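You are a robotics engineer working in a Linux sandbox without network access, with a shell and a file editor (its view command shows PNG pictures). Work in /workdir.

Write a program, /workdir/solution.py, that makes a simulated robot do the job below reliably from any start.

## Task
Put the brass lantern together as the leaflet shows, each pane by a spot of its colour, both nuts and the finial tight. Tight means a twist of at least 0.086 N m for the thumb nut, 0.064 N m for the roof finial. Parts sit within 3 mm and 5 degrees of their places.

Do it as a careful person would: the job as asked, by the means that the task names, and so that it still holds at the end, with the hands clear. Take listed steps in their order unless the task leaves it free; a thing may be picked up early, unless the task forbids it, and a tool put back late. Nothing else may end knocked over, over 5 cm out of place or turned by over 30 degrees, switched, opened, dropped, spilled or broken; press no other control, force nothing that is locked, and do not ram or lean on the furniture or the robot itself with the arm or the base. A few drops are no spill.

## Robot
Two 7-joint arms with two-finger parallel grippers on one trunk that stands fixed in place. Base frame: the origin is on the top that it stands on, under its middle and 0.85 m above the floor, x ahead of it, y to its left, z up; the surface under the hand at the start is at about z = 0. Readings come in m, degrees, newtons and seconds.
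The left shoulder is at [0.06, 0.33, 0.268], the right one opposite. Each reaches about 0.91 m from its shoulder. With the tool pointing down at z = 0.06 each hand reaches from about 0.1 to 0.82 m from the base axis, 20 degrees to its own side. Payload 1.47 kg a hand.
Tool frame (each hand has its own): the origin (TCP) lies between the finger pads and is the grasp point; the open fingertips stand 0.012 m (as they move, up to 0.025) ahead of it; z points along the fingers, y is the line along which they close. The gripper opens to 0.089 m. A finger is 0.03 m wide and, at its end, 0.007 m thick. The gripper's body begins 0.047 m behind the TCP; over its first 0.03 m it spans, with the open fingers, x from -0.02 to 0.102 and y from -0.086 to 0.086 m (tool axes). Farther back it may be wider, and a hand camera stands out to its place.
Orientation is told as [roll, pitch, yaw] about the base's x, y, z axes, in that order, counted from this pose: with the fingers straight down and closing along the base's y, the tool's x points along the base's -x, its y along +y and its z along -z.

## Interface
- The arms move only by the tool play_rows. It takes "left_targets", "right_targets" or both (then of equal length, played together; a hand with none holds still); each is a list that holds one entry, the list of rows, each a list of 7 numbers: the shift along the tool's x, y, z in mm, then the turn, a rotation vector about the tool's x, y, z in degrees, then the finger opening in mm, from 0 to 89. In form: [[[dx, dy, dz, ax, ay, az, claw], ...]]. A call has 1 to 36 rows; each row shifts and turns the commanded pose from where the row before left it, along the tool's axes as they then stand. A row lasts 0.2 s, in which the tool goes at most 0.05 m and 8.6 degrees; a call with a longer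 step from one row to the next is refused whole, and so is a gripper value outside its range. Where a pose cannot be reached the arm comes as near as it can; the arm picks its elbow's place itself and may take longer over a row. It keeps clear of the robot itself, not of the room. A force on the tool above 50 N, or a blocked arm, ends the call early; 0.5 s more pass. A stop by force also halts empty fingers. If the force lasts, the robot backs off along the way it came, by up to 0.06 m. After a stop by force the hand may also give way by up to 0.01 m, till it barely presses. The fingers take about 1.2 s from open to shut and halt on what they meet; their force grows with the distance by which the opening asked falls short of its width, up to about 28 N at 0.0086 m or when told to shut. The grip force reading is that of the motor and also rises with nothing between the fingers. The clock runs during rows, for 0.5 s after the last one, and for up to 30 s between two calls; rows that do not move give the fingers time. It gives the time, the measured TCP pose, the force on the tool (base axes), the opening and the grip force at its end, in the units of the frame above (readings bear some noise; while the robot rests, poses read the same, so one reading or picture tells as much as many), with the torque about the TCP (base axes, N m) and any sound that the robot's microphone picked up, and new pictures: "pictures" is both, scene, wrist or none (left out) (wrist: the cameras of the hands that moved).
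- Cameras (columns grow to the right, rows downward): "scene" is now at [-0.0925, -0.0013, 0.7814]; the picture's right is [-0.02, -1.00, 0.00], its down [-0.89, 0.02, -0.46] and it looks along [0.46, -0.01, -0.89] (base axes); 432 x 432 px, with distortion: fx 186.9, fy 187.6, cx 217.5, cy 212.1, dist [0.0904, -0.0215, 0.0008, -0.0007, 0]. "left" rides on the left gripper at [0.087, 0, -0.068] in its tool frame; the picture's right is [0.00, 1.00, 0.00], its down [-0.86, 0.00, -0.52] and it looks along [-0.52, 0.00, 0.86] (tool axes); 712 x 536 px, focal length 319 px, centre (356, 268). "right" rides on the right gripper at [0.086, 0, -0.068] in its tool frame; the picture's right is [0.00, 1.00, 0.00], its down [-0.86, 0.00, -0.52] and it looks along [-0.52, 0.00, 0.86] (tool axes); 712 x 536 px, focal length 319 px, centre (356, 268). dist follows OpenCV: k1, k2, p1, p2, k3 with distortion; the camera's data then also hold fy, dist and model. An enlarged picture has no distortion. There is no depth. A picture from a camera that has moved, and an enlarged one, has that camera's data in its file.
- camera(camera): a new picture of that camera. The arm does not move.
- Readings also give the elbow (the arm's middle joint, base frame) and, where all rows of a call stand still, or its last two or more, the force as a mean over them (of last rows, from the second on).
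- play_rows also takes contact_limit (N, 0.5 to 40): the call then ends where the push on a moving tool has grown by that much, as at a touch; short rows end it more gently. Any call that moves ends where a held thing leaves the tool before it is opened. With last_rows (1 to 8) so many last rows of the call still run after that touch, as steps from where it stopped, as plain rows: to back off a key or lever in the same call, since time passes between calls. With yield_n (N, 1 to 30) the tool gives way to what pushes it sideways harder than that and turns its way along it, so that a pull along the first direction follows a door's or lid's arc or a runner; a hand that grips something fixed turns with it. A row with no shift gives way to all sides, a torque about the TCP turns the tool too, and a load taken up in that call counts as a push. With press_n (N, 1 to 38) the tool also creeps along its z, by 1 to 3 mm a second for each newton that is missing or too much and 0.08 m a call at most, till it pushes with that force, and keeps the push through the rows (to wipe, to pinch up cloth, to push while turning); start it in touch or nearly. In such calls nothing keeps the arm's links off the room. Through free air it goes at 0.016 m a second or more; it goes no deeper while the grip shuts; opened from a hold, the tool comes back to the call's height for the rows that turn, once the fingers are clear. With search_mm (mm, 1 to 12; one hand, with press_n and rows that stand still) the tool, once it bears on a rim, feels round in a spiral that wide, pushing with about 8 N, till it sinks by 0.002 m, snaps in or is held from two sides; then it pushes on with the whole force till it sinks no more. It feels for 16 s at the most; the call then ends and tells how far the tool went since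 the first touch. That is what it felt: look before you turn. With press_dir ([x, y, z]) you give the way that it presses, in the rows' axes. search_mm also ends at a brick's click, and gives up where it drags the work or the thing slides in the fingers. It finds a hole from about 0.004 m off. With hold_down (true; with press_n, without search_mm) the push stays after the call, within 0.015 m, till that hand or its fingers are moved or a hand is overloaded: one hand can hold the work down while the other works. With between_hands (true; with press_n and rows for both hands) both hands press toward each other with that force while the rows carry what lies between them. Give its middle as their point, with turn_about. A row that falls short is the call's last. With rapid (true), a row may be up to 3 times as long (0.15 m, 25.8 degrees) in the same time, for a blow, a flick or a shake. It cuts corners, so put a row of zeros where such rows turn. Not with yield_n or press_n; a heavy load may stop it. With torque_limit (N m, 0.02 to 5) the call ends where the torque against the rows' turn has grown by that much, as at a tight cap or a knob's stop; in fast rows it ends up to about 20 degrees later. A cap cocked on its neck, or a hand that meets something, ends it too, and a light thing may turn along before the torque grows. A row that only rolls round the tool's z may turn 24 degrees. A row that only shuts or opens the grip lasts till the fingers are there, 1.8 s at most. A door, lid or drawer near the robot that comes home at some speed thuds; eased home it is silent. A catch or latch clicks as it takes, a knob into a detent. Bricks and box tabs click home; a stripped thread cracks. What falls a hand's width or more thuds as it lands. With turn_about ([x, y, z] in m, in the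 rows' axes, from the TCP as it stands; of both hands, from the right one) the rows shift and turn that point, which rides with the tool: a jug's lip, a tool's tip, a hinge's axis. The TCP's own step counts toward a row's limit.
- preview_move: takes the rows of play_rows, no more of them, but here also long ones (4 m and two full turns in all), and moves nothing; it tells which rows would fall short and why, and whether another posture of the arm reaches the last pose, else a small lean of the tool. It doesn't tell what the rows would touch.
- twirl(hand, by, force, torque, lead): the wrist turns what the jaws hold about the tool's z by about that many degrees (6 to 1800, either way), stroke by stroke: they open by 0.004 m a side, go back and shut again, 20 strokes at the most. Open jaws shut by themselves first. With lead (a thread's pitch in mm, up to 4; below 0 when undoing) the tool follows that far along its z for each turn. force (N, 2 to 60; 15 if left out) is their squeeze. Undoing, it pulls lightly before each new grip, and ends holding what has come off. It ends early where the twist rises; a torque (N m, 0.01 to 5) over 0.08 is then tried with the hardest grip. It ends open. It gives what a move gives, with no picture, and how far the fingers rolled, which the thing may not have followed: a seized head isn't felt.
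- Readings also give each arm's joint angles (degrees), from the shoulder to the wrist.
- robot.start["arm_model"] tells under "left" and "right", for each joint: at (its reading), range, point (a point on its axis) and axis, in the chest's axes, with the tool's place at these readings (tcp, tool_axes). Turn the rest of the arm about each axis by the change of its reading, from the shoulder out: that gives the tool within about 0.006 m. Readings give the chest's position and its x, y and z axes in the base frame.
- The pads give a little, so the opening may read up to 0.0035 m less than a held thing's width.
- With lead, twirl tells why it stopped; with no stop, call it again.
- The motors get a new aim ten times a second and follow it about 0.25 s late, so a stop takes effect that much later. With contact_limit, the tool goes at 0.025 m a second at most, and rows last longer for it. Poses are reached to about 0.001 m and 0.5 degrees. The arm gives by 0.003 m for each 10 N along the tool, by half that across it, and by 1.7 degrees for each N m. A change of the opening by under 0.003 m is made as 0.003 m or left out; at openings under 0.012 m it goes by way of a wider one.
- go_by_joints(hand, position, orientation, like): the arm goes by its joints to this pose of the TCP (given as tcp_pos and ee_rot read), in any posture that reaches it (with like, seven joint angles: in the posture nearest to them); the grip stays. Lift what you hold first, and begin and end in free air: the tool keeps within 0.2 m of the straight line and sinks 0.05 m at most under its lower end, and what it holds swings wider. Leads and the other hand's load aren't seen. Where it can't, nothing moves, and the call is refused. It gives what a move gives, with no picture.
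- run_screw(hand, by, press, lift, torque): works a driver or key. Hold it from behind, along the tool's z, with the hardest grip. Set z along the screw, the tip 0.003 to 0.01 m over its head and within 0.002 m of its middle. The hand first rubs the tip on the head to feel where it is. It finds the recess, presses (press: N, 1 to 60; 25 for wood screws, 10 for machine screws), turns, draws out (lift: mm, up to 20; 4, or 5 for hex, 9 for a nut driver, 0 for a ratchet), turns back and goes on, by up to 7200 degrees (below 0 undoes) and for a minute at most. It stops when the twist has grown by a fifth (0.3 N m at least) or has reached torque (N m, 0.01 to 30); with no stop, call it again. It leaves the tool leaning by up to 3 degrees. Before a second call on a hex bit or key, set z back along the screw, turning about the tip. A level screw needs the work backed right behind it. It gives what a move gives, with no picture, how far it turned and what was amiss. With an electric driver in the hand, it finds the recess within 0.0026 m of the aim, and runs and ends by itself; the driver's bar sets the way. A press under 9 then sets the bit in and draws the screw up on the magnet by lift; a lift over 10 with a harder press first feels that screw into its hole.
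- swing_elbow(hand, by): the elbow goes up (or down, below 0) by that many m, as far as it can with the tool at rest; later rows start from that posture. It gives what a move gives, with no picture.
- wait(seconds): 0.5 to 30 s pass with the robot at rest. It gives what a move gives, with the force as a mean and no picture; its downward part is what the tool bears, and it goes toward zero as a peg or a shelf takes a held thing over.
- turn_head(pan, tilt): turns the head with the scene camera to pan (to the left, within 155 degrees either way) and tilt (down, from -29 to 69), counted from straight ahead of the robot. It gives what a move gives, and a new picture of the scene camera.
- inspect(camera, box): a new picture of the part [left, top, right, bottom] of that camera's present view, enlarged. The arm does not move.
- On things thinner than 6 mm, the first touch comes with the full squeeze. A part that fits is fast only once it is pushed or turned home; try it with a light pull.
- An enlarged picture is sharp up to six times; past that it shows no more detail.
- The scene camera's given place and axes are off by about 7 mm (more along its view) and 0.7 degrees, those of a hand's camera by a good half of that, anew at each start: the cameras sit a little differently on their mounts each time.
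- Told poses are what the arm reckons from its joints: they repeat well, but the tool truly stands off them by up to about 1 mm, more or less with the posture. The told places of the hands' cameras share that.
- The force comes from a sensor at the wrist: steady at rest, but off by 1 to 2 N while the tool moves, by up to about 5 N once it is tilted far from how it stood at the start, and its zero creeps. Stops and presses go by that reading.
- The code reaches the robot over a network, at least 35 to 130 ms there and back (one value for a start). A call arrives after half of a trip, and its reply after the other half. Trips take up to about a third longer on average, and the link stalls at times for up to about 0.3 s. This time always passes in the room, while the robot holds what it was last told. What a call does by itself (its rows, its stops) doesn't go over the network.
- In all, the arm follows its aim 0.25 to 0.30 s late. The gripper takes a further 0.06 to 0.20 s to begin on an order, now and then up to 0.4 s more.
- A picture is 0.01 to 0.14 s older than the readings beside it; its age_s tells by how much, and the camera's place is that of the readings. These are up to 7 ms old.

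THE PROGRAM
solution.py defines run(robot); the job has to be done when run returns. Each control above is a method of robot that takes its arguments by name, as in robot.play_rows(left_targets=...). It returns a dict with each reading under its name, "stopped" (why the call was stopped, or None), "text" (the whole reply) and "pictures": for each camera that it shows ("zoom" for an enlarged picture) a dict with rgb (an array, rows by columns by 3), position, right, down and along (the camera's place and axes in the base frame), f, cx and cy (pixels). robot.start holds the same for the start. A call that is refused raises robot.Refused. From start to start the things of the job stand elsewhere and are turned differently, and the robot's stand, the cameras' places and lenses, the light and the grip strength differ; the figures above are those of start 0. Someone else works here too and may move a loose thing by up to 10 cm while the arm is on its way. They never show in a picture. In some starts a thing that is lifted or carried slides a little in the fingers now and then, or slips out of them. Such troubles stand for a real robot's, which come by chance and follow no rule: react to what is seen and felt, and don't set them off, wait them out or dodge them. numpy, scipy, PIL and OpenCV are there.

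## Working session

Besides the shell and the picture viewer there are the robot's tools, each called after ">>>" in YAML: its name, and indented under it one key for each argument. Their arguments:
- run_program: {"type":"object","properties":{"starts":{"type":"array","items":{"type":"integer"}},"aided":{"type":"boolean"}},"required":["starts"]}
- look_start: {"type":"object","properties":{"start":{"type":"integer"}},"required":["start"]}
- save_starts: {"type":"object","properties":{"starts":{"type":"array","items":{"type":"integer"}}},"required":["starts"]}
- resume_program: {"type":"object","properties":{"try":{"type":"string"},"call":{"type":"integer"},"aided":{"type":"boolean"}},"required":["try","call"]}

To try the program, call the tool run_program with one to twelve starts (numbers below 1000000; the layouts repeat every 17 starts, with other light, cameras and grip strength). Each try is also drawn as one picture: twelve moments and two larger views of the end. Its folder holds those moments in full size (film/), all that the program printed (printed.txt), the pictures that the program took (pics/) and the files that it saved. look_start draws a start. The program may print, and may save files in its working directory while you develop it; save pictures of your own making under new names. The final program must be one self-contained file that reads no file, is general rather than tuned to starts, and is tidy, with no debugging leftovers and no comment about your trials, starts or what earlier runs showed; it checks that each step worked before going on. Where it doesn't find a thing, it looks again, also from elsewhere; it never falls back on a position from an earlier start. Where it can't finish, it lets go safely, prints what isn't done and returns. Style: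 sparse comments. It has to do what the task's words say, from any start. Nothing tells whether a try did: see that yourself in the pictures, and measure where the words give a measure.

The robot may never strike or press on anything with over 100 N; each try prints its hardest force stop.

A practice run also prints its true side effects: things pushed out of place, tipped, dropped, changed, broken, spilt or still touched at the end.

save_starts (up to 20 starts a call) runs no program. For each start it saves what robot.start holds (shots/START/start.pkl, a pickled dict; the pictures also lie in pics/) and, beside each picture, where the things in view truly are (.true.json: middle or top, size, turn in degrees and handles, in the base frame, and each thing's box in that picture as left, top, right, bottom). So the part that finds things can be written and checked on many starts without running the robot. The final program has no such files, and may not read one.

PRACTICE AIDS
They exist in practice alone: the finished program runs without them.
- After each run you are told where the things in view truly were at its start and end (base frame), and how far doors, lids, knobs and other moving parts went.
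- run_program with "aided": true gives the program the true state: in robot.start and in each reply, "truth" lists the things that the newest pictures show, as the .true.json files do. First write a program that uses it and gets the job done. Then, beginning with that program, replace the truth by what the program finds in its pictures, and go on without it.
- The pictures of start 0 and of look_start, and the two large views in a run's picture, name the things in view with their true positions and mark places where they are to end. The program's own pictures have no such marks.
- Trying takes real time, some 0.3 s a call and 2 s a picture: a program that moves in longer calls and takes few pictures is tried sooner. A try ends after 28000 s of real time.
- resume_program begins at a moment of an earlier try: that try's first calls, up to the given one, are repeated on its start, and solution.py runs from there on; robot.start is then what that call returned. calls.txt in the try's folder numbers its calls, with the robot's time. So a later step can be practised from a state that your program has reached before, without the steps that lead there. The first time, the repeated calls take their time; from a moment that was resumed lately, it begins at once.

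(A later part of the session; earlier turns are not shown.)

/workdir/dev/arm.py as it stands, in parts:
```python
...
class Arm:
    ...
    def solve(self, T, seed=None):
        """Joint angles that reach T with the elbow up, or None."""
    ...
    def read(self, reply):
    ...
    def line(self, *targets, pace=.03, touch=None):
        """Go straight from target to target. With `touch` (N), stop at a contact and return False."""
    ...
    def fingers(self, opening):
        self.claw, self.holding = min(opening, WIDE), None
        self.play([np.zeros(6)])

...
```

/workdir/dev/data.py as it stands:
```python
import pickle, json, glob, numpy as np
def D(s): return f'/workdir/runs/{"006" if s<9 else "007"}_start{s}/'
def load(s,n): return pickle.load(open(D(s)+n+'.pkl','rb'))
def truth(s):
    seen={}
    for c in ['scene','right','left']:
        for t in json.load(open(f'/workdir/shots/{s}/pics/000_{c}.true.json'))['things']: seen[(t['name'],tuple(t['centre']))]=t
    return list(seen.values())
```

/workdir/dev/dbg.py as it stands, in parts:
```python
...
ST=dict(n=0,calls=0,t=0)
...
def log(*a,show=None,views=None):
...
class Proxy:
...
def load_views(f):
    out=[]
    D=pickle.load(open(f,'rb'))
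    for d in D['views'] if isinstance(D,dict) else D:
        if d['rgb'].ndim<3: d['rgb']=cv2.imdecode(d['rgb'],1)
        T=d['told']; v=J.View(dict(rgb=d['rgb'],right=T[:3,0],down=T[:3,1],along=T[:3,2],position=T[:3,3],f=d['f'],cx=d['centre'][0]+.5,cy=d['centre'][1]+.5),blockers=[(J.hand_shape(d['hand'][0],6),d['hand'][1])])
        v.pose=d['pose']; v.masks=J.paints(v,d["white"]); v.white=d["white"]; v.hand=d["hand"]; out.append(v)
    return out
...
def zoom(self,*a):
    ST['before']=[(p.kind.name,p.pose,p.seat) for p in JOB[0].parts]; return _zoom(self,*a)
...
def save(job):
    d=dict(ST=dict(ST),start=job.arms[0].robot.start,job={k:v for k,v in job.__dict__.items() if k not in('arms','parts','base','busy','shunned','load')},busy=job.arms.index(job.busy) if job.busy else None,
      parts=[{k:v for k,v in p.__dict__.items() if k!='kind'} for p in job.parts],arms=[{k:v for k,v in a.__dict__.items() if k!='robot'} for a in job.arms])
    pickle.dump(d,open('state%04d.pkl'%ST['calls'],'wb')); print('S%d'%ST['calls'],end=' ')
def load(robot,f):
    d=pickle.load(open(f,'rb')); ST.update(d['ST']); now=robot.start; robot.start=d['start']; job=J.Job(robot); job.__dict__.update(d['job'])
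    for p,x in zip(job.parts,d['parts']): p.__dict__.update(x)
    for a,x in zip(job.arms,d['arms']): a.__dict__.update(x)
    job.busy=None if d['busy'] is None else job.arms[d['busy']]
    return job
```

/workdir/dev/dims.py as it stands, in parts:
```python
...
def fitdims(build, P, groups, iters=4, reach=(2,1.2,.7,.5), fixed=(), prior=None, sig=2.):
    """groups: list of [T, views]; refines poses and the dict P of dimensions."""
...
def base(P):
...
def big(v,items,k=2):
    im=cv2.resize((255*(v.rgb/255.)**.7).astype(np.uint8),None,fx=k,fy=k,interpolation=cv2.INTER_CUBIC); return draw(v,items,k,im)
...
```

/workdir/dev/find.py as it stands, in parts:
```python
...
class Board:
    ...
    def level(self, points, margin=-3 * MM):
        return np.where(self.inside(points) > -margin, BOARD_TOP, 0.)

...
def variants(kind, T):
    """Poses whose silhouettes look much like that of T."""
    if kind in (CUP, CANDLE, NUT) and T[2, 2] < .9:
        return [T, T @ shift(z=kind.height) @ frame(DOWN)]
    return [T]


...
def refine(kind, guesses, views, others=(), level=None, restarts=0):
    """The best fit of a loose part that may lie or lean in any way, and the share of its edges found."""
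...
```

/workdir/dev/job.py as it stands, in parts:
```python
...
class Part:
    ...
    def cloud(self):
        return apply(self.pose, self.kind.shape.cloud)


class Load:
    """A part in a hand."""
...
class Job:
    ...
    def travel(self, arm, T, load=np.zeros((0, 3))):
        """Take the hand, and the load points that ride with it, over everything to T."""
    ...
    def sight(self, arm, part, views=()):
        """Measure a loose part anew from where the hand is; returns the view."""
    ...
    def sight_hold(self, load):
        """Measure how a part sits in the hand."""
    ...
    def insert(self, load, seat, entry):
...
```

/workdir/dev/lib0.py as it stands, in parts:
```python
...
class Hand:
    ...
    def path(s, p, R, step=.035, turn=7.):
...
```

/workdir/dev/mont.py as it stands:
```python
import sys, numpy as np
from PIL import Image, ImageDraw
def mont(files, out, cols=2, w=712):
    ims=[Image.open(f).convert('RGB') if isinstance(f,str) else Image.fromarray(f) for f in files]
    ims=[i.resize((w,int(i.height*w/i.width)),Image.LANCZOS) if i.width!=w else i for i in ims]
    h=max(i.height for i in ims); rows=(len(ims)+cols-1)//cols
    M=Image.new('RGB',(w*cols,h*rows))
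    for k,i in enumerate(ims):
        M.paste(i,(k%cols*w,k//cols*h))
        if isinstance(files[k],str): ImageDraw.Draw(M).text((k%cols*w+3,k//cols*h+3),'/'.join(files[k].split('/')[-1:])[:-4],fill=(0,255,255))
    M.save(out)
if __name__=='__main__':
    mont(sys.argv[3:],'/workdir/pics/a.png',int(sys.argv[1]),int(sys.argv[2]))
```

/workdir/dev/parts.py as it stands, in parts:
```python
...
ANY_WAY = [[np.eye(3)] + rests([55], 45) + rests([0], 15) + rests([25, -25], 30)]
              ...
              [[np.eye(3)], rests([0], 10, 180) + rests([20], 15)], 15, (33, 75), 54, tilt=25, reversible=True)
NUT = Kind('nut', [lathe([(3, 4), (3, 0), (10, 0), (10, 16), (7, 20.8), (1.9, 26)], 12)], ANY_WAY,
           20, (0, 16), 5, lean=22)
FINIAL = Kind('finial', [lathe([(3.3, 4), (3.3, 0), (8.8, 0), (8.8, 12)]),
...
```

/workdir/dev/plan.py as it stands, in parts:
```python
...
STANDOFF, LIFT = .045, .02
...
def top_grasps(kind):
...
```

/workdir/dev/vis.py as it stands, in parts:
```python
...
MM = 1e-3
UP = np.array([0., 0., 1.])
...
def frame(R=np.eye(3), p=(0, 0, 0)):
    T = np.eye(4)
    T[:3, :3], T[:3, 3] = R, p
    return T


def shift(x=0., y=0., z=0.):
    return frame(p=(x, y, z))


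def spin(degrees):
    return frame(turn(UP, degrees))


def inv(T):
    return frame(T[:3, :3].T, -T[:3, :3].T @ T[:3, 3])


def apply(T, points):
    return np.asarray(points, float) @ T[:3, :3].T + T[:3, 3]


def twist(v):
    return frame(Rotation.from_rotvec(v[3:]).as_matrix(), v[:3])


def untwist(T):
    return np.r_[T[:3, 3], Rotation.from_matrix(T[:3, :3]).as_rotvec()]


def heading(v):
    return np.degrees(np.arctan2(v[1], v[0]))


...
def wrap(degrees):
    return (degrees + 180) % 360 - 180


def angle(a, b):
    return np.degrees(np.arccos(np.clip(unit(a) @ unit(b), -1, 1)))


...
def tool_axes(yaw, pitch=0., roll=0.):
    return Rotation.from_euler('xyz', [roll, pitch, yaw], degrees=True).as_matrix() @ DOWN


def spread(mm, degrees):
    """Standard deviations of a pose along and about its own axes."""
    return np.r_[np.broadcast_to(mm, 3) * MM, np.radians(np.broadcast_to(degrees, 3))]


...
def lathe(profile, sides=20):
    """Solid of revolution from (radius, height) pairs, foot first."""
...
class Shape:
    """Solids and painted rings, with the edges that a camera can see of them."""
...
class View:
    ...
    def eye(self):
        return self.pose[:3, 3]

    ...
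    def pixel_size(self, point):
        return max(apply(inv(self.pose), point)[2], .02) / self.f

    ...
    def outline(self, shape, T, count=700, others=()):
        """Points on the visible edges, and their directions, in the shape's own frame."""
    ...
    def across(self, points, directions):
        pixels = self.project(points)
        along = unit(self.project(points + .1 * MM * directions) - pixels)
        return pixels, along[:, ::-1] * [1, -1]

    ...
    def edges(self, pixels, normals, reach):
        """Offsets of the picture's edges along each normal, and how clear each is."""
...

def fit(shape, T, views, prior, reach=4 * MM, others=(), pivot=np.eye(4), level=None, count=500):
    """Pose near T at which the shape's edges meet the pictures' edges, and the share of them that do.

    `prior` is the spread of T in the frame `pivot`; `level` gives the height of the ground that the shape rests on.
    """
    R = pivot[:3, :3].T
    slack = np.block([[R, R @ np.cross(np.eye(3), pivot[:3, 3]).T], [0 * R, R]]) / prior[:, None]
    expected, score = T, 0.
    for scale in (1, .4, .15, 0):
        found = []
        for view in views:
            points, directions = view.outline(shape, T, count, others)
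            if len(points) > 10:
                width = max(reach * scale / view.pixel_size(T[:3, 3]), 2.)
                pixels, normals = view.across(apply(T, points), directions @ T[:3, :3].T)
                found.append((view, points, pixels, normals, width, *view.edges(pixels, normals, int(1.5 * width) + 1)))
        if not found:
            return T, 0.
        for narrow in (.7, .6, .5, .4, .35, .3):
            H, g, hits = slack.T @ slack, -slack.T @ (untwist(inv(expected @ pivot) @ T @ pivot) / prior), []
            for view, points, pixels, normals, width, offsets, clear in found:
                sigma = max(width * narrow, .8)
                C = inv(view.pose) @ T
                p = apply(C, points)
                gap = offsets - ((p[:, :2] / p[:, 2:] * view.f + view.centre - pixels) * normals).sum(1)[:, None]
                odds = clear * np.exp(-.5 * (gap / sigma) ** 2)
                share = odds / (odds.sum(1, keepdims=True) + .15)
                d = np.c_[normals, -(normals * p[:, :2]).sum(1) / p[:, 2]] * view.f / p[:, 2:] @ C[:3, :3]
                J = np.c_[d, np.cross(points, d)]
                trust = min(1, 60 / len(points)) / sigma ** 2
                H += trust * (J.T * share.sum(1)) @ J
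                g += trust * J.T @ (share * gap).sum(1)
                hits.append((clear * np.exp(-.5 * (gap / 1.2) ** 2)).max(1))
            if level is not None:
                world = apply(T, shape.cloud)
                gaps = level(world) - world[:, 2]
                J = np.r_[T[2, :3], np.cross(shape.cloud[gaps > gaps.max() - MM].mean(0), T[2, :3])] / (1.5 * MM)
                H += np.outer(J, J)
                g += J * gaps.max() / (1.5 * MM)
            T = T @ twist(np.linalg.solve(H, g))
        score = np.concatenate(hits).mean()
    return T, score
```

View /workdir/pics/a.png

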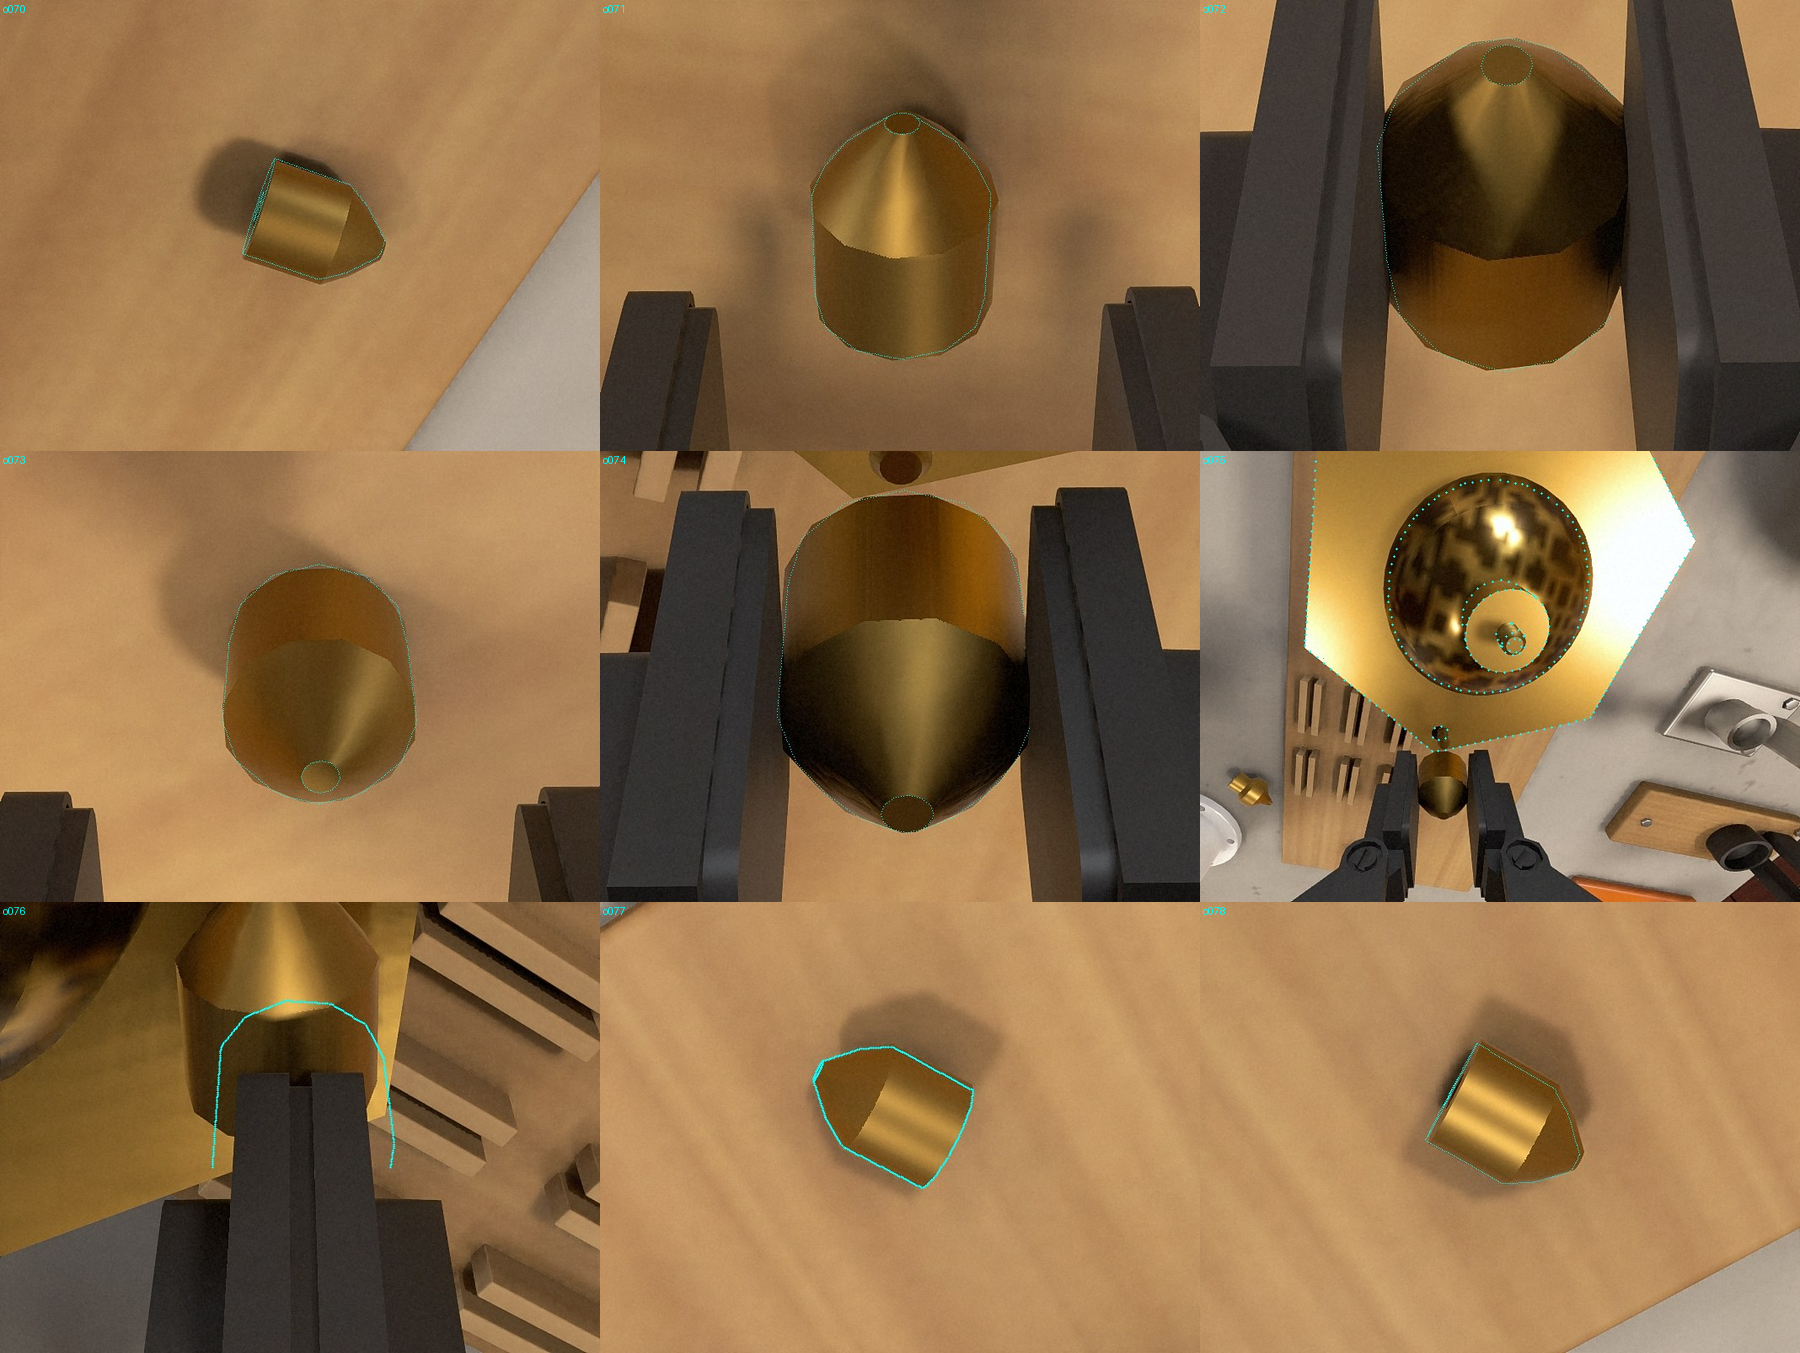

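```bash
cd /workdir/dev; cat dims.py show.py; ls ../runs/008_start7; python mont.py 3 600 $(ls ../runs/008_start7/pics/*.png | sed -n 7,12p)
```

```text
from show import *
from scipy.optimize import least_squares
def fitdims(build, P, groups, iters=4, reach=(2,1.2,.7,.5), fixed=(), prior=None, sig=2.):
    """groups: list of [T, views]; refines poses and the dict P of dimensions."""
    keys=[k for k in P if k not in fixed]; prior=spread(5,5) if prior is None else prior
    for it in range(iters):
        sh=build(P); dE=[(build({**P,k:P[k]+.01}).ends-sh.ends)/.01 for k in keys]
        n=len(keys); N=n+6*len(groups); H=np.zeros((N,N)); g=np.zeros(N); H[range(n),range(n)]=1/sig**2; sc=[]
        for gi,G in enumerate(groups):
            G[0],s=fit(sh,G[0],G[1],prior,reach=3*MM if it==0 else 1*MM,count=1500); T=G[0]; sc.append(s)
            ix=np.r_[0:n,n+6*gi:n+6*gi+6]; H[ix[n:],ix[n:]]+=prior**-2.
            for v in G[1]:
                pts,dirs=v.outline(sh,T,2500)
                a=sh.ends[:,0]; d=sh.ends[:,1]-a; idx=[];fr=[]
                for c in range(0,len(pts),200):
                    t=(((pts[c:c+200,None]-a)*d).sum(2)/((d*d).sum(1)+1e-18)).clip(0,1); e=np.linalg.norm(a+t[...,None]*d-pts[c:c+200,None],axis=2); i=e.argmin(1); idx+=list(i); fr+=list(t[range(len(i)),i])
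                idx=np.array(idx); fr=np.array(fr)[:,None]
                px,nr=v.across(apply(T,pts),dirs@T[:3,:3].T); sg=max(reach[min(it,len(reach)-1)]*MM/v.pixel_size(T[:3,3])/2,.8)
                off,cl=v.edges(px,nr,int(3*sg)+1); odds=cl*np.exp(-.5*(off/sg)**2); sh_=odds/(odds.sum(1,keepdims=True)+.15)
                C=inv(v.pose)@T; p=apply(C,pts); dd=np.c_[nr,-(nr*p[:,:2]).sum(1)/p[:,2]]*v.f/p[:,2:]@C[:3,:3]
                J=np.c_[np.array([((E[idx,0]*(1-fr)+E[idx,1]*fr)*dd).sum(1) for E in dE]).T,dd,np.cross(pts,dd)]
                H[np.ix_(ix,ix)]+=.1*(J.T*sh_.sum(1))@J/sg**2; g[ix]+=.1*J.T@(sh_*off).sum(1)/sg**2
        x=np.linalg.solve(H,g)
        for k,dx in zip(keys,x): P[k]=round(float(P[k]+dx),2)
        for gi,G in enumerate(groups): G[0]=G[0]@twist(x[n+6*gi:n+6*gi+6])
    print(P,np.round(sc,2))
    return build(P)
def handeye(views,Ts,verbose=False):
    seen=[inv(v.pose)@T for v,T in zip(views,Ts)]
    def res(x):
        X=twist(x[:6]); B=Ts[0]@twist(x[6:])
        return np.concatenate([untwist(inv(B)@v.told@X@s)/spread(.3,.1) for v,s in zip(views,seen)]+[x[:6]/spread(4,.5)])
    r=least_squares(res,np.zeros(12),x_scale=1e-3)
    if verbose: print((r.fun[:-6].reshape(-1,6)*[.3,.3,.3,.1,.1,.1]).round(2))
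    return twist(r.x[:6]),Ts[0]@twist(r.x[6:])
def base(P):
    s=[lathe([(P['R0'],0),(P['R0'],P['h0']),(P['R'],P['h0']+.01),(P['R'],P['h'])],6), lathe([(P['ro'],P['h']),(P['ro'],P['rh']),(P['ri'],P['rh']),(P['ri'],P['h']+.1)],24)]
    for k in range(6):
        top=P['long'] if k%3==0 else P['short']; c=P['lc'] if k%3==0 else P['sc']; tr=P['lt'] if k%3==0 else P['st']
        s.append(placed(lathe([(P['rod'],P['h']),(P['rod'],top-c),(tr,top)],12),spin(60*k)@shift(P['rr']*MM)))
        S=spin(60*k+30)
        s+=[placed(box((P['a'],P['b']),(-P['l'],P['l']),(P['h'],P['gh'])),S),placed(box((P['c'],P['d']),(-P['l'],P['l']),(P['h'],P['gh'])),S)]
        s.append(placed(circle(P['sr'],P['sz']),S@shift(P['sp']*MM)))
    return Shape(*s)
def ld(r,n): return pickle.load(open(f'/workdir/runs/{r}/{n}.pkl','rb'))
def calib(run,sh,T):
    X=np.eye(4)
    for it in range(2):
        vs=[View(ld(run,f'c{i}'),X) for i in range(6)]
        r=[fit(sh,T,[v],spread(5,1),reach=8*MM if it==0 else 2*MM) for v in vs]
        X,T=handeye(vs,[a for a,b in r],it==1)
    print('X',untwist(X)/spread(1,1),'T',untwist(T)/spread(1,1),[round(b,2) for a,b in r])
    return X,T
def unproj(v,px,p0,n):
    d=v.ground(px,-1)-v.eye; return v.eye+d*((p0-v.eye)@n/(d@n))[...,None]
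def big(v,items,k=2):
    im=cv2.resize((255*(v.rgb/255.)**.7).astype(np.uint8),None,fx=k,fy=k,interpolation=cv2.INTER_CUBIC); return draw(v,items,k,im)
def prof(v,pxs,p0,axis):
    """(r,z) of silhouette pixels for a lathe with foot p0"""
    s=unit(np.cross(axis,v.eye-p0)); n=np.cross(s,axis); q=unproj(v,np.array(pxs,float),p0,n)-p0
    return np.c_[q@s,q@axis]/MM
import sys; sys.path.insert(0,'/workdir/dev')
from vis import *
from data import *
from mont import mont
np.set_printoptions(precision=4,suppress=True,linewidth=160)
def draw(view,items,k=1,im=None,col=(0,255,255)):
    if im is None: im=cv2.resize(view.rgb,None,fx=k,fy=k,interpolation=cv2.INTER_CUBIC)
    for sh,T in items:
        p,_=view.outline(sh,T,1500)
        for x,y in (view.project(apply(T,p))+.5)*k: im[int(y),int(x)]=col
    return im
c0.pkl
c1.pkl
c2.pkl
c3.pkl
c4.pkl
c5.pkl
calls.txt
film
film.png
finial0.pkl
finial1.pkl
finial2.pkl
nut0.pkl
nut1.pkl
nut2.pkl
pane0.pkl
pane1.pkl
pane2.pkl
pics
printed.txt
roof0.pkl
roof1.pkl
roof2.pkl
roof3.pkl
solution.py
```

View /workdir/pics/a.png

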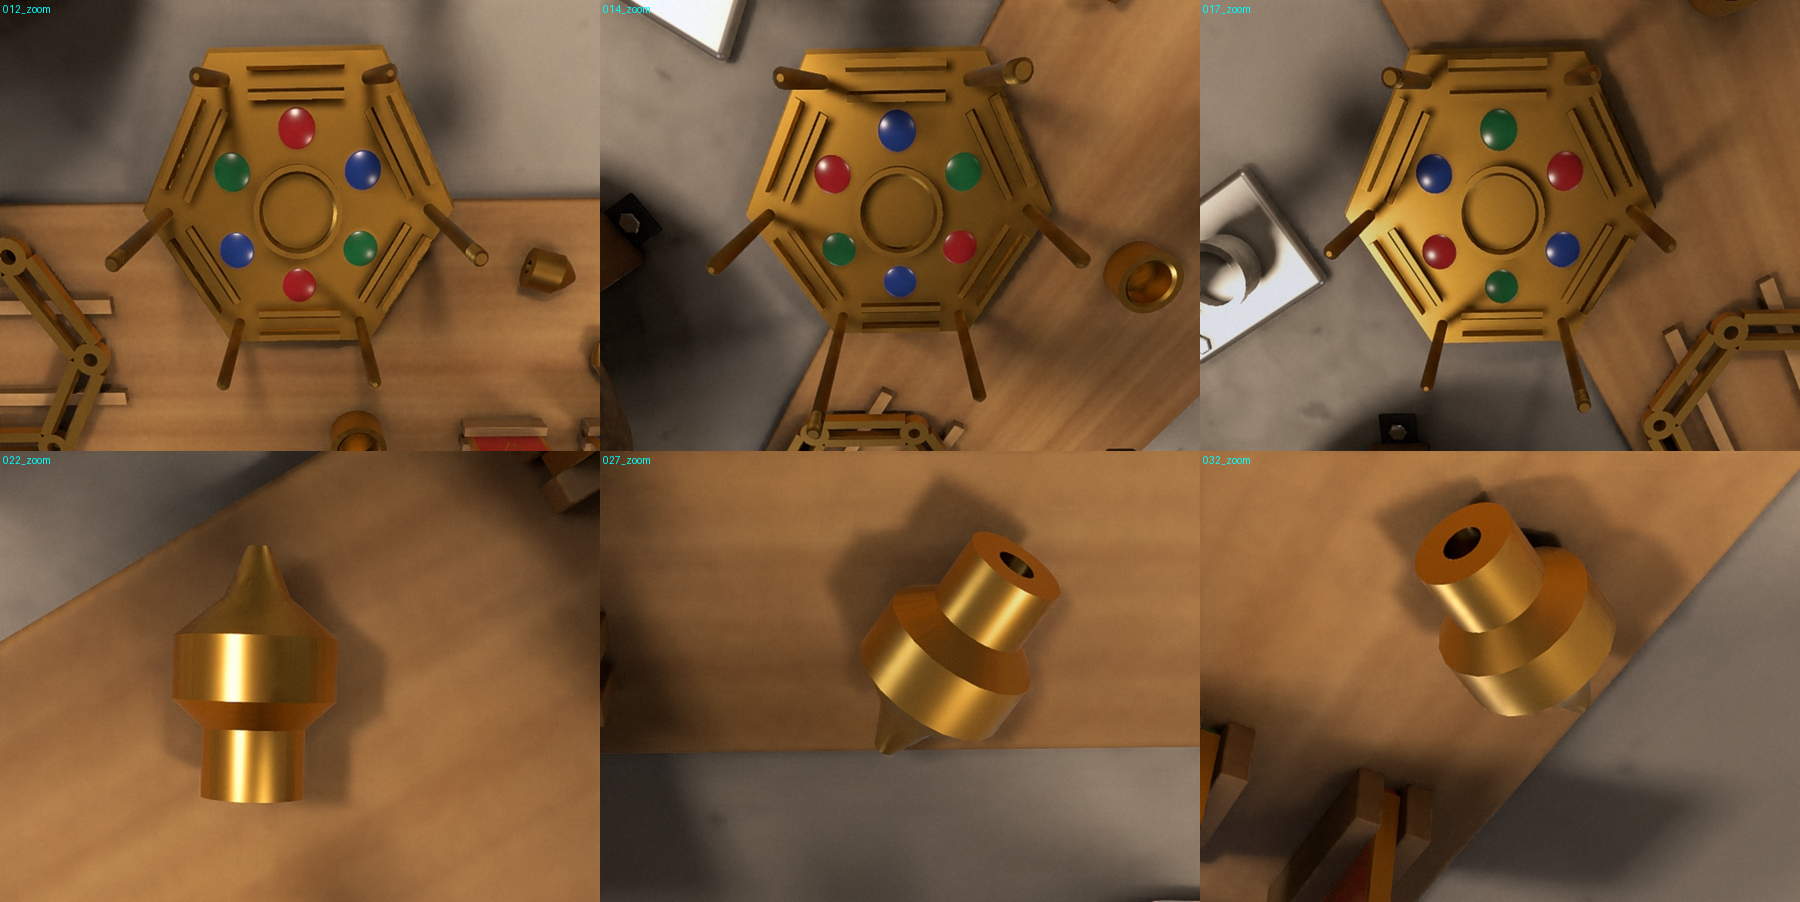

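```bash
cd /workdir/dev; cat > t_nut.py <<'E'
from dbg import *
from dims import fitdims, big, ld
from vis import *
from mont import mont
R='/workdir/runs/021_start0/'
def grp(ns):
    vs=[load_views(R+'o%03d.pkl'%n)[0] for n in ns]; return [pickle.load(open(R+'o%03d.pkl'%ns[-1],'rb'))['T'],vs]
def nut(P): return Shape(lathe([(P['b'],4),(P['b'],0),(P['r'],0),(P['r'],P['h']),(P['r2'],P['h2']),(P['rt'],P['H'])],12))
P=dict(b=3,r=10.5,h=16,r2=7.3,h2=21,rt=2,H=26)
G=[grp([65,66,67]),grp([69,70,71]),grp([77,78,79])]
for g in G:
    c=[fit(nut(P),g[0]@spin(a),g[1],spread(4,(5,5,5)),3*MM) for a in range(0,30,5)]
    print([round(s,2) for _,s in c]); g[0]=max(c,key=lambda x:x[1])[0]
for _ in range(2): sh=fitdims(nut,P,G,fixed=('b','h2'))
for g in G: print(apply(g[0],[0,0,.008]),angle(g[0][:3,2],UP), apply(g[0],sh.points)[:,2].min())
mont([big(v,[(sh,g[0])],1) for g in G for v in g[1]],'/workdir/pics/a.png',3,600)
E
python t_nut.py
```

```text
[np.float64(0.44), np.float64(0.37), np.float64(0.38), np.float64(0.38), np.float64(0.39), np.float64(0.37)]
[np.float64(0.58), np.float64(0.46), np.float64(0.55), np.float64(0.55), np.float64(0.57), np.float64(0.58)]
[np.float64(0.49), np.float64(0.51), np.float64(0.51), np.float64(0.53), np.float64(0.5), np.float64(0.51)]
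{'b': 3, 'r': 10.41, 'h': 15.9, 'r2': 6.76, 'h2': 21, 'rt': 1.93, 'H': 26.07} [0.39 0.56 0.51]
{'b': 3, 'r': 10.43, 'h': 15.85, 'r2': 6.76, 'h2': 21, 'rt': 1.92, 'H': 26.08} [0.39 0.56 0.49]
[0.4044 0.008  0.0216] 86.53402943654913 0.011018521170805162
[ 0.3602 -0.1564  0.022 ] 87.61257407892026 0.011351947616337918
[ 0.2582 -0.3011  0.0212] 84.6287783616487 0.01011550588907151
```

View /workdir/pics/a.png

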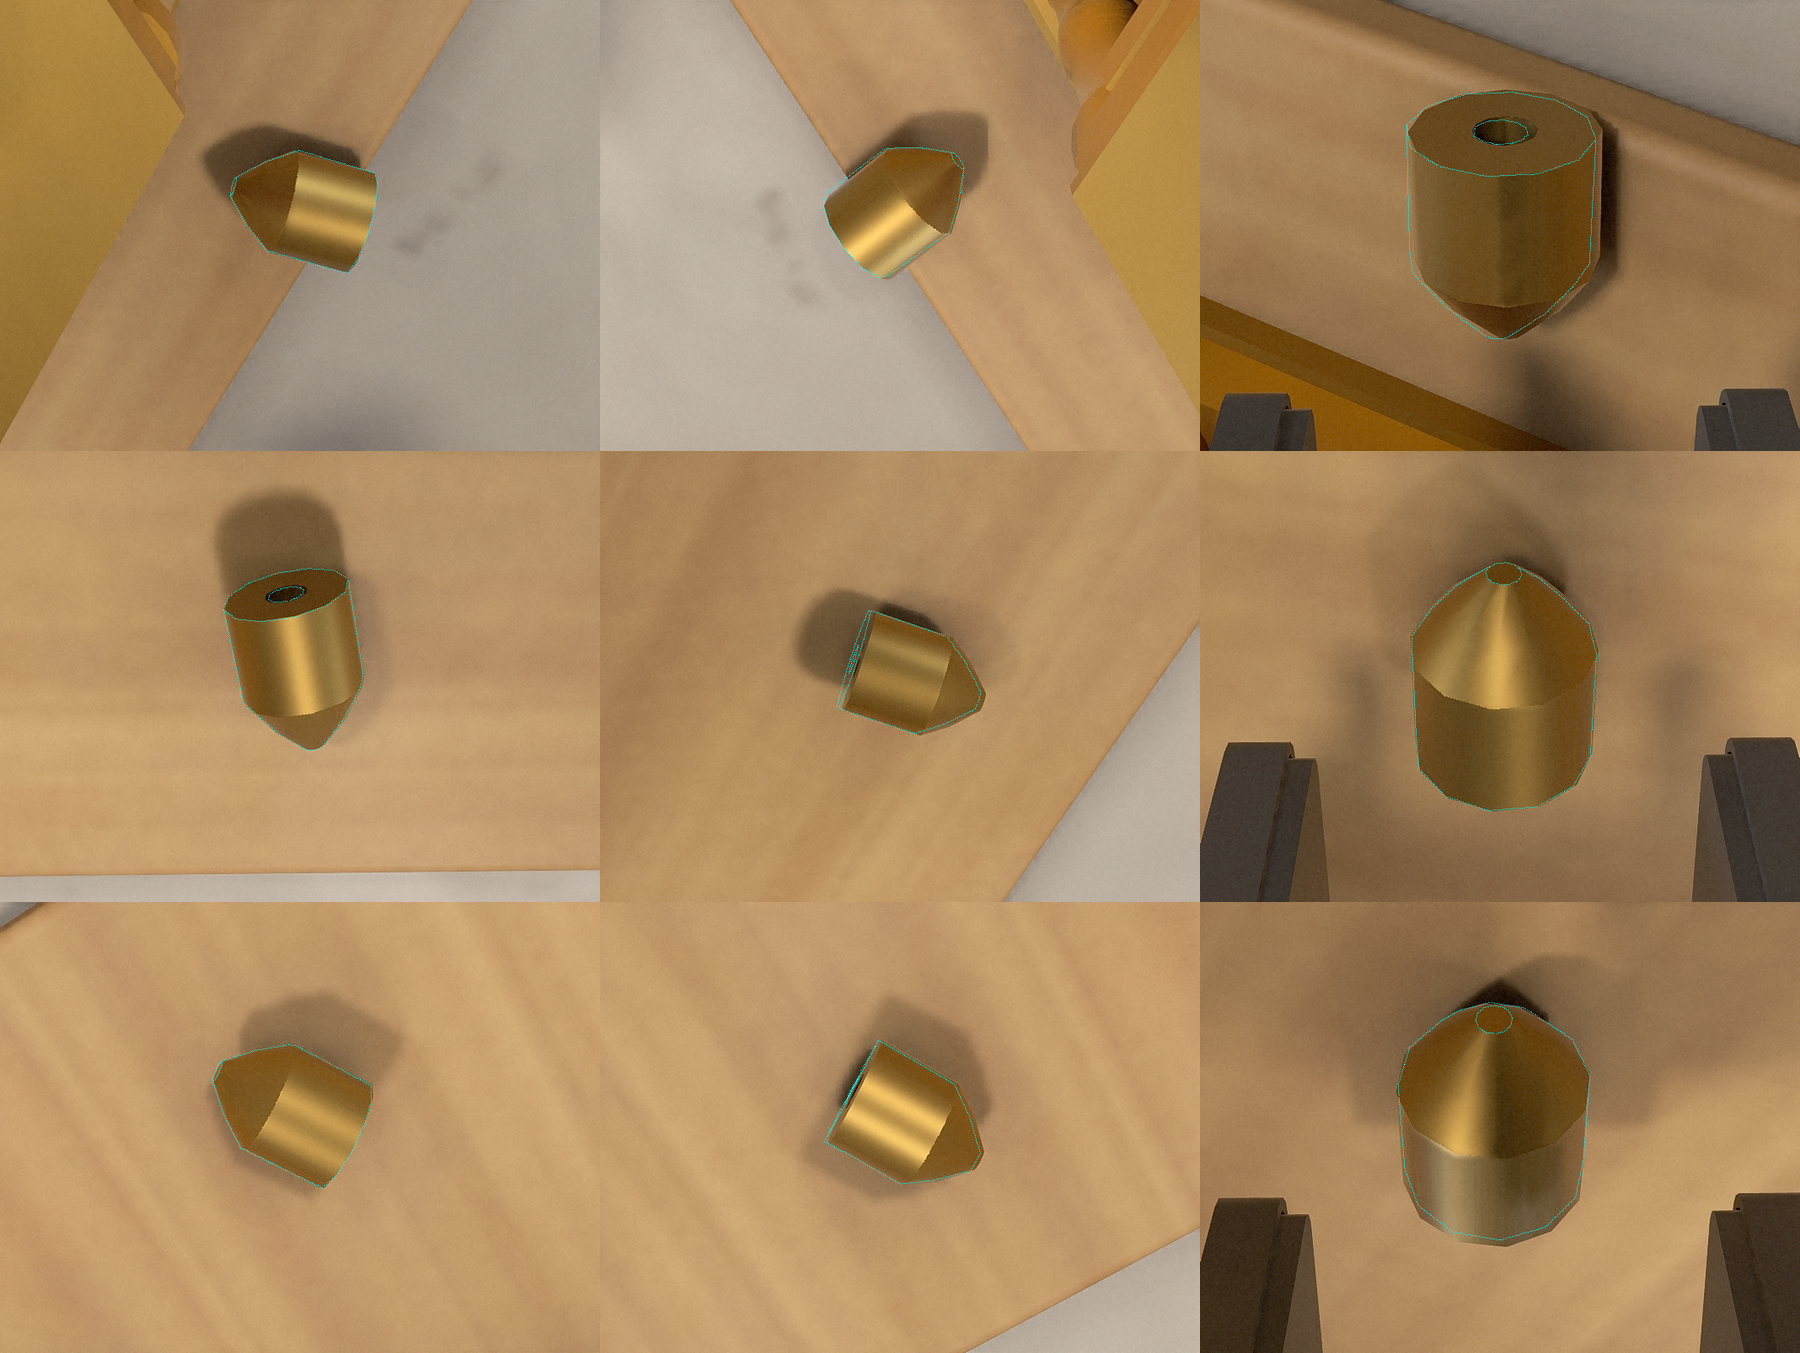

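```bash
cd /workdir/dev; cp vis.py vis_old.txt; python - <<'E'
s=open('vis.py').read()
i=s.index('def fit(')
s=s[:i]+'''def fit(shape, T, views, prior, reach=4 * MM, others=(), pivot=np.eye(4), level=None, count=500):
    """Pose near T at which the shape's edges meet the pictures' edges, and the share of them that do.

    `prior` is the spread of T in the frame `pivot`; `level` gives the height of the ground that the shape rests on.
    Each view may be off by a small slip of its own, most of all in depth.
    """
    R, expected, score = pivot[:3, :3].T, T, 0.
    slack = [np.block([[R, R @ np.cross(np.eye(3), pivot[:3, 3]).T], [0 * R, R]]) / prior[:, None]]
    for view in views:
        ray = (T[:3, 3] - view.eye) * .12 * MM / np.ptp(shape.points, axis=0).mean() * 2
        slack.append(np.linalg.inv(np.linalg.cholesky((.3 * MM) ** 2 * np.eye(3) + np.outer(ray, ray))))
    slips, stiffness = np.zeros((len(views), 3)), block_diag(*slack)
    for scale in (1, .4, .15, 0):
        found = []
        for k, view in enumerate(views):
            P, pixel = shift(*slips[k]) @ T, view.pixel_size(T[:3, 3])
            points, directions = view.outline(shape, P, count, others)
            if len(points) > 10:
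                fine = max(.12 * MM / pixel, .8)
                width = max(reach * scale / pixel, 2.5 * fine)
                pixels, normals = view.across(apply(P, points), directions @ T[:3, :3].T)
                found.append((k, points, pixels, normals, width, fine, *view.edges(pixels, normals, int(1.5 * width) + 1)))
        if not found:
            return T, 0.
        for narrow in (.7, .6, .5, .4, .35, .3):
            strain = np.r_[untwist(inv(expected @ pivot) @ T @ pivot) / prior,
                           np.concatenate([s @ slip for s, slip in zip(slack[1:], slips)])]
            H, g, hits = stiffness.T @ stiffness, -stiffness.T @ strain, []
            for k, points, pixels, normals, width, fine, offsets, clear in found:
                view, sigma = views[k], max(width * narrow, fine)
                C = inv(view.pose) @ shift(*slips[k]) @ T
                p = apply(C, points)
                gap = offsets - ((p[:, :2] / p[:, 2:] * view.f + view.centre - pixels) * normals).sum(1)[:, None]
                odds = clear * np.exp(-.5 * (gap / sigma) ** 2)
                share = odds / (odds.sum(1, keepdims=True) + .15)
                d = np.c_[normals, -(normals * p[:, :2]).sum(1) / p[:, 2]] * view.f / p[:, 2:] @ C[:3, :3]
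                J = np.c_[d, np.cross(points, d), np.kron(np.eye(len(views))[k], d @ T[:3, :3].T)]
                trust = min(1, 60 / len(points)) / sigma ** 2
                H += trust * (J.T * share.sum(1)) @ J
                g += trust * J.T @ (share * gap).sum(1)
                hits.append((clear * np.exp(-.5 * (gap / (1.5 * fine)) ** 2)).max(1))
            if level is not None:
                world = apply(T, shape.cloud)
                ground = level(world)
                gaps = ground - world[:, 2]
                sigma = .5 * MM + .15 * np.ptp(ground) + .2 * abs(gaps.max())
                J = np.r_[T[2, :3], np.cross(shape.cloud[gaps > gaps.max() - MM].mean(0), T[2, :3])] / sigma
                H[:6, :6] += np.outer(J, J)
                g[:6] += J * gaps.max() / sigma
            step = np.linalg.solve(H, g)
            T, slips = T @ twist(step[:6]), slips + step[6:].reshape(-1, 3)
        score = np.concatenate(hits).mean()
    return T, score
'''
s=s.replace("from scipy.optimize import","from scipy.linalg import block_diag\nfrom scipy.optimize import")
open('vis.py','w').write(s)
s=open('parts.py').read()
s=s.replace("""[lathe([(3, 4), (3, 0), (10, 0), (10, 16), (7, 20.8), (1.9, 26)], 12)], ANY_WAY,
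           20,""","""[lathe([(3, 4), (3, 0), (10.35, 0), (10.35, 16), (6.5, 21), (1.95, 26)], 24)], ANY_WAY,
           20.6,""")
open('parts.py','w').write(s)
E
cat > t_nut2.py <<'E'
from dbg import *
from dims import big
from job import *
from mont import mont
R='/workdir/runs/021_start0/'
board=pickle.load(open(R+'state0457.pkl','rb'))['job']['board']
ims=[]
for ns in ([65],[66,65],[67,65,66],[67],[69],[70],[70,69],[71],[71,69,70],[73],[77],[78],[79],[79,78,77],[81],[82],[83]):
    vs=[load_views(R+'o%03d.pkl'%n)[0] for n in ns]; T=pickle.load(open(R+'o%03d.pkl'%ns[0],'rb'))['T']
    P,s=refine(NUT,variants(NUT,T),vs,[],board.level,5)
    print(ns,apply(P,[0,0,.008])*1e3,round(angle(P[:3,2],UP),1),round(heading(P[:3,2]),1),round(s,2))
E
python t_nut2.py
```

```text
[65] [404.5009   8.0483  21.5349] 86.8 -167.8 0.83
[66, 65] [404.1982   8.4263  22.3024] 87.2 -167.5 0.79
[67, 65, 66] [404.4839   8.0474  21.4155] 87.2 -167.7 0.71
[67] [405.5774   6.9021  22.46  ] 87.2 -168.1 0.58
[69] [ 359.8685 -156.4327   22.7432] 87.1 10.9 0.74
[70] [ 361.6301 -155.6418   23.0073] 84.1 11.9 0.77
[70, 69] [ 360.7911 -156.2773   21.9613] 87.0 10.9 0.73
[71] [ 361.0632 -156.3736   22.7668] 86.8 10.9 0.7
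[71, 69, 70] [ 360.6929 -156.3053   22.2445] 87.0 10.9 0.72
[73] [ 354.1243 -272.9167   20.1317] 0.3 126.3 0.72
[77] [ 257.817  -301.543    22.7644] 86.7 -58.3 0.75
[78] [ 258.8795 -301.2676   22.688 ] 87.4 -58.4 0.72
[79] [ 258.8883 -301.9462   22.7981] 86.9 -58.9 0.66
[79, 78, 77] [ 258.3758 -301.3512   22.2343] 87.1 -58.6 0.71
[81] [ 255.5479 -296.42     22.7415] 86.8 -59.2 0.78
[82] [ 255.915  -297.1618   22.6947] 87.3 -59.1 0.69
[83] [ 256.0746 -297.9176   22.7403] 87.0 -59.6 0.66
```

```bash
cd /workdir/dev; cat > /workdir/solution.py <<'E'
import sys; sys.path.insert(0,'/workdir/dev')
from dbg import *
from job import *
ROD=Shape(lathe([(2.85,-12.5),(2.85,-1.3),(2,0)],16))
def short(r): return {k: v for k, v in r.items() if not k.startswith(('left_', 'right_', 'chest', 'head', 'text', 'pict'))}
def run(robot):
    job=load(Proxy(robot),'/workdir/runs/021_start0/state0457.pkl')
    try:
        arm=job.arms[1]
        nut=[p for p in job.parts if p.kind is NUT and p.pose[2,2]>.99][0]
        grasp=min(top_grasps(NUT),key=lambda g:abs(wrap(heading(-(nut.pose@g.pose)[:3,0])+30))+g.cost)
        arm.fingers(grasp.opening)
        job.travel(arm,nut.pose@grasp.pose@shift(z=-STANDOFF))
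        job.sight(arm,nut)
        T=frame(tool_axes(-30),nut.pose[:3,3]+[0,0,grasp.pose[2,3]])
        arm.line(T,pace=.004,touch=4); arm.fingers(0); log('w',arm.width,arm.pose[:3,3])
        arm.fingers(.032); arm.line(T@spin(90)); arm.fingers(0); log('w',arm.width,arm.pose[:3,3])
        L=Load(arm,nut,grasp); L.held=inv(frame(arm.pose[:3,:3],[0,0,grasp.pose[2,3]+arm.pose[2,3]-T[2,3]])); nut.pose=None
        held=L.held.copy()
        arm.line(shift(z=.02)@arm.aim,pace=.008)
        job.sight_hold(L); log('held',untwist(inv(held)@L.held)/spread(1,1))
        tip=apply(job.base.pose,[[.066,0,.1256],[-.066,0,.1256]]); tip=tip[tip[:,1].argmin()]; log('tip',tip)
        h=grasp.pose[2,3]
        H=lambda yaw,dz,d=(0,0): frame(tool_axes(yaw),tip+[d[0],d[1],h+dz])
        job.travel(arm,H(-150,.018),np.array([[0,0,h]]))
        seen=[]
        for yaw in (-150,-60,30,120):
            arm.line(H(yaw,.018))
            v=arm.zoom(tip[None]-[0,0,.004],.012)
            P,s=fit(ROD,shift(*tip),[v],spread((3,3,.01),.01),3*MM,[(NUT.shape,arm.pose@held)])
            log('rod',yaw,(P[:3,3]-arm.pose[:3,3])[:2]*1e3,(arm.pose[:3,3]-tip)[:2]*1e3,s,show=(v,ROD,P)); seen.append(P[:3,3])
        tip=np.mean(seen,0); log('tip',tip)
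        arm.line(H(-60,.018))
        print('MARK',ST['calls']); pickle.dump((tip,h,arm.aim),open('tip.pkl','wb')); save(job)
        for d in ((0,0),(1,0),(2,0),(3.5,0),(0,1),(0,2),(-1,0),(0,-1),(0,0)):
            d=np.array(d)*MM
            arm.line(H(-60,.004,d),pace=.01)
            free=arm.line(H(-60,-.008,d),pace=.003,touch=3)
            log('touch',d*1e3,free,(arm.pose[:3,3]-tip-[0,0,h])*1e3,arm.force)
            arm.line(H(-60,.012,d),pace=.01)
        job.sight_hold(L); log('held',untwist(inv(held)@L.held)/spread(1,1))
    except Exception: print(traceback.format_exc()[-500:])
E
```

```text
(no output)
```

>>> resume_program:
  try: "021_start0"
  call: 457

```text
start 0: the program ran to its end; ended at 921 s after 53 calls; force stops 0; side effects: lantern nut is still touched; picture: runs/023_start0/film.png
truly, at the start (base frame, m): lantern base middle [0.292, 0.015, 0.075], turned -90.0 degrees; candle cup middle [0.212, 0.14, 0.024], turned -90.0 degrees; short candle middle [0.362, 0.338, 0.037], turned 38.0 degrees; lantern column middle [0.207, 0.345, 0.05], turned -90.0 degrees; lantern column middle [0.207, 0.3, 0.05], turned -90.0 degrees; lantern column middle [0.207, 0.255, 0.05], turned -90.0 degrees; lantern column middle [0.257, 0.345, 0.05], turned -90.0 degrees; lantern column middle [0.257, 0.3, 0.05], turned -90.0 degrees; lantern column middle [0.257, 0.255, 0.05], turned -90.0 degrees; slotted crown middle [0.332, 0.19, 0.024], turned -90.0 degrees; red pane middle [0.198, -0.195, 0.059], turned -90.0 degrees; green pane middle [0.238, -0.12, 0.059], turned -90.0 degrees; blue pane middle [0.278, -0.195, 0.059], turned -90.0 degrees; red pane middle [0.278, -0.12, 0.059], turned -90.0 degrees; green pane middle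 [0.238, -0.195, 0.059], turned -90.0 degrees; blue pane middle [0.198, -0.12, 0.059], turned -90.0 degrees
truly, at the end (base frame, m): lantern base middle [0.292, 0.012, 0.075], turned -90.0 degrees; candle cup middle [0.292, 0.011, 0.04], turned -66.0 degrees; short candle middle [0.292, 0.01, 0.057], turned 39.0 degrees; lantern column middle [0.292, -0.054, 0.066], turned -161.0 degrees; lantern column middle [0.292, 0.078, 0.066], turned -135.0 degrees; lantern column middle [0.234, 0.045, 0.066], turned -112.0 degrees; lantern column middle [0.349, 0.045, 0.066], turned -175.0 degrees; lantern column middle [0.349, -0.022, 0.066], turned 49.0 degrees; lantern column middle [0.235, -0.021, 0.066], turned -26.0 degrees; slotted crown middle [0.292, 0.011, 0.107], turned 90.0 degrees; red pane middle [0.35, 0.012, 0.075], turned -90.0 degrees; green pane middle [0.263, -0.039, 0.075], turned -30.0 degrees; blue pane middle [0.264, 0.06, 0.075], turned 30.0 degrees; red pane middle [0.235, 0.011, 0.075], turned -90.0 degrees; green pane middle [0.321, 0.06, 0.075], turned 150.0 degrees; blue pane middle [0.319, -0.039, 0.075], turned -150.0 degrees
463/857 sight nut [0.3540 -0.2726 0.0251] d [0.0025 0.0009 0.0001] tilt 0.2097 0.7137 0.9199 #73
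465/862 w 0.0207 [0.3535 -0.2720 0.0417] 
468/868 w 0.0207 [0.3535 -0.2723 0.0420] 
470/869 hold nut [-0.0 0.1 -0.3 -0.1 -0.3 -150.1] 0.6425 0.0207 [0.2000 0.5000 -0.3000] #74
470/869 held [0.1 -0.1 0.2 -0.0 -0.1 0.2] 
470/869 tip [0.2918 -0.0521 0.1389] 
475/877 rod -150 [0.1 1.5] [0.2883 -0.3141] 0.6109 #75
477/880 rod -60 [-0.2 1.8] [0.0883 0.1859] 0.6207 #76
479/884 rod 30 [-0.5953 0.8249] [-0.2117 0.0859] 0.793 #77
481/887 rod 120 [1.6 -0.1] [-1.8 0.5] 0.5732 #78
481/887 tip [0.2916 -0.0510 0.1389] 
MARK 482
S482 484/895 touch [0.0000 0.0000] False [-1.2 0.7 -1.3] [0.2 0.7 1.1] 
487/898 touch [1.0 0.0] False [1.6 0.3 -1.8] [-0.2000 0.6000 0.6000] 
490/901 touch [2.0 0.0] False [2.9 0.1 -1.5] [0.7000 0.5000 0.9000] 
493/904 touch [3.5 0.0] False [2.4 -0.0 -1.4] [0.4000 0.7000 0.8000] 
496/908 touch [0.0 1.0] False [0.6 -0.0 -7.4] [0.4000 0.2000 0.3000] 
499/911 touch [0.0 2.0] False [0.2 3.4 -1.7] [0.3000 0.9000 0.5000] 
502/914 touch [-1.0 0.0] False [-1.3 -0.8 -1.7] [0.4000 0.8000 0.9000] 
505/917 touch [0.0 -1.0] False [-0.3 -0.9 -2.2] [0.2000 0.7000 0.3000] 
508/920 touch [0.0000 0.0000] False [-0.0 0.6 -1.9] [0.5000 0.4000 0.8000] 
510/921 hold nut [2.7 0.5 -0.1 11.3 -1.7 -149.7] 0.5496 0.0204 [0.6000 0.8000 -0.1000] #79
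510/921 held [-0.9 -1.5 0.3 -6.7 5.1 0.2]
```

```bash
cd /workdir; python dev/mont.py 3 600 runs/023_start0/o07{4,5,6,7,8,9}.jpg; sed -n 490,512p runs/023_start0/calls.txt | cut -c1-220
```

```text
490 901.3 s play_rows
491 902.2 s play_rows
492 903.0 s play_rows
493 904.3 s play_rows
494 905.3 s play_rows
495 906.1 s play_rows
496 907.8 s play_rows
497 908.8 s play_rows
498 909.5 s play_rows
499 910.8 s play_rows
500 911.8 s play_rows
501 912.6 s play_rows
502 913.9 s play_rows
503 914.9 s play_rows
504 915.6 s play_rows
505 917.0 s play_rows
506 918.0 s play_rows
507 918.7 s play_rows
508 920.1 s play_rows
509 921.1 s play_rows
510 921.1 s inspect
```

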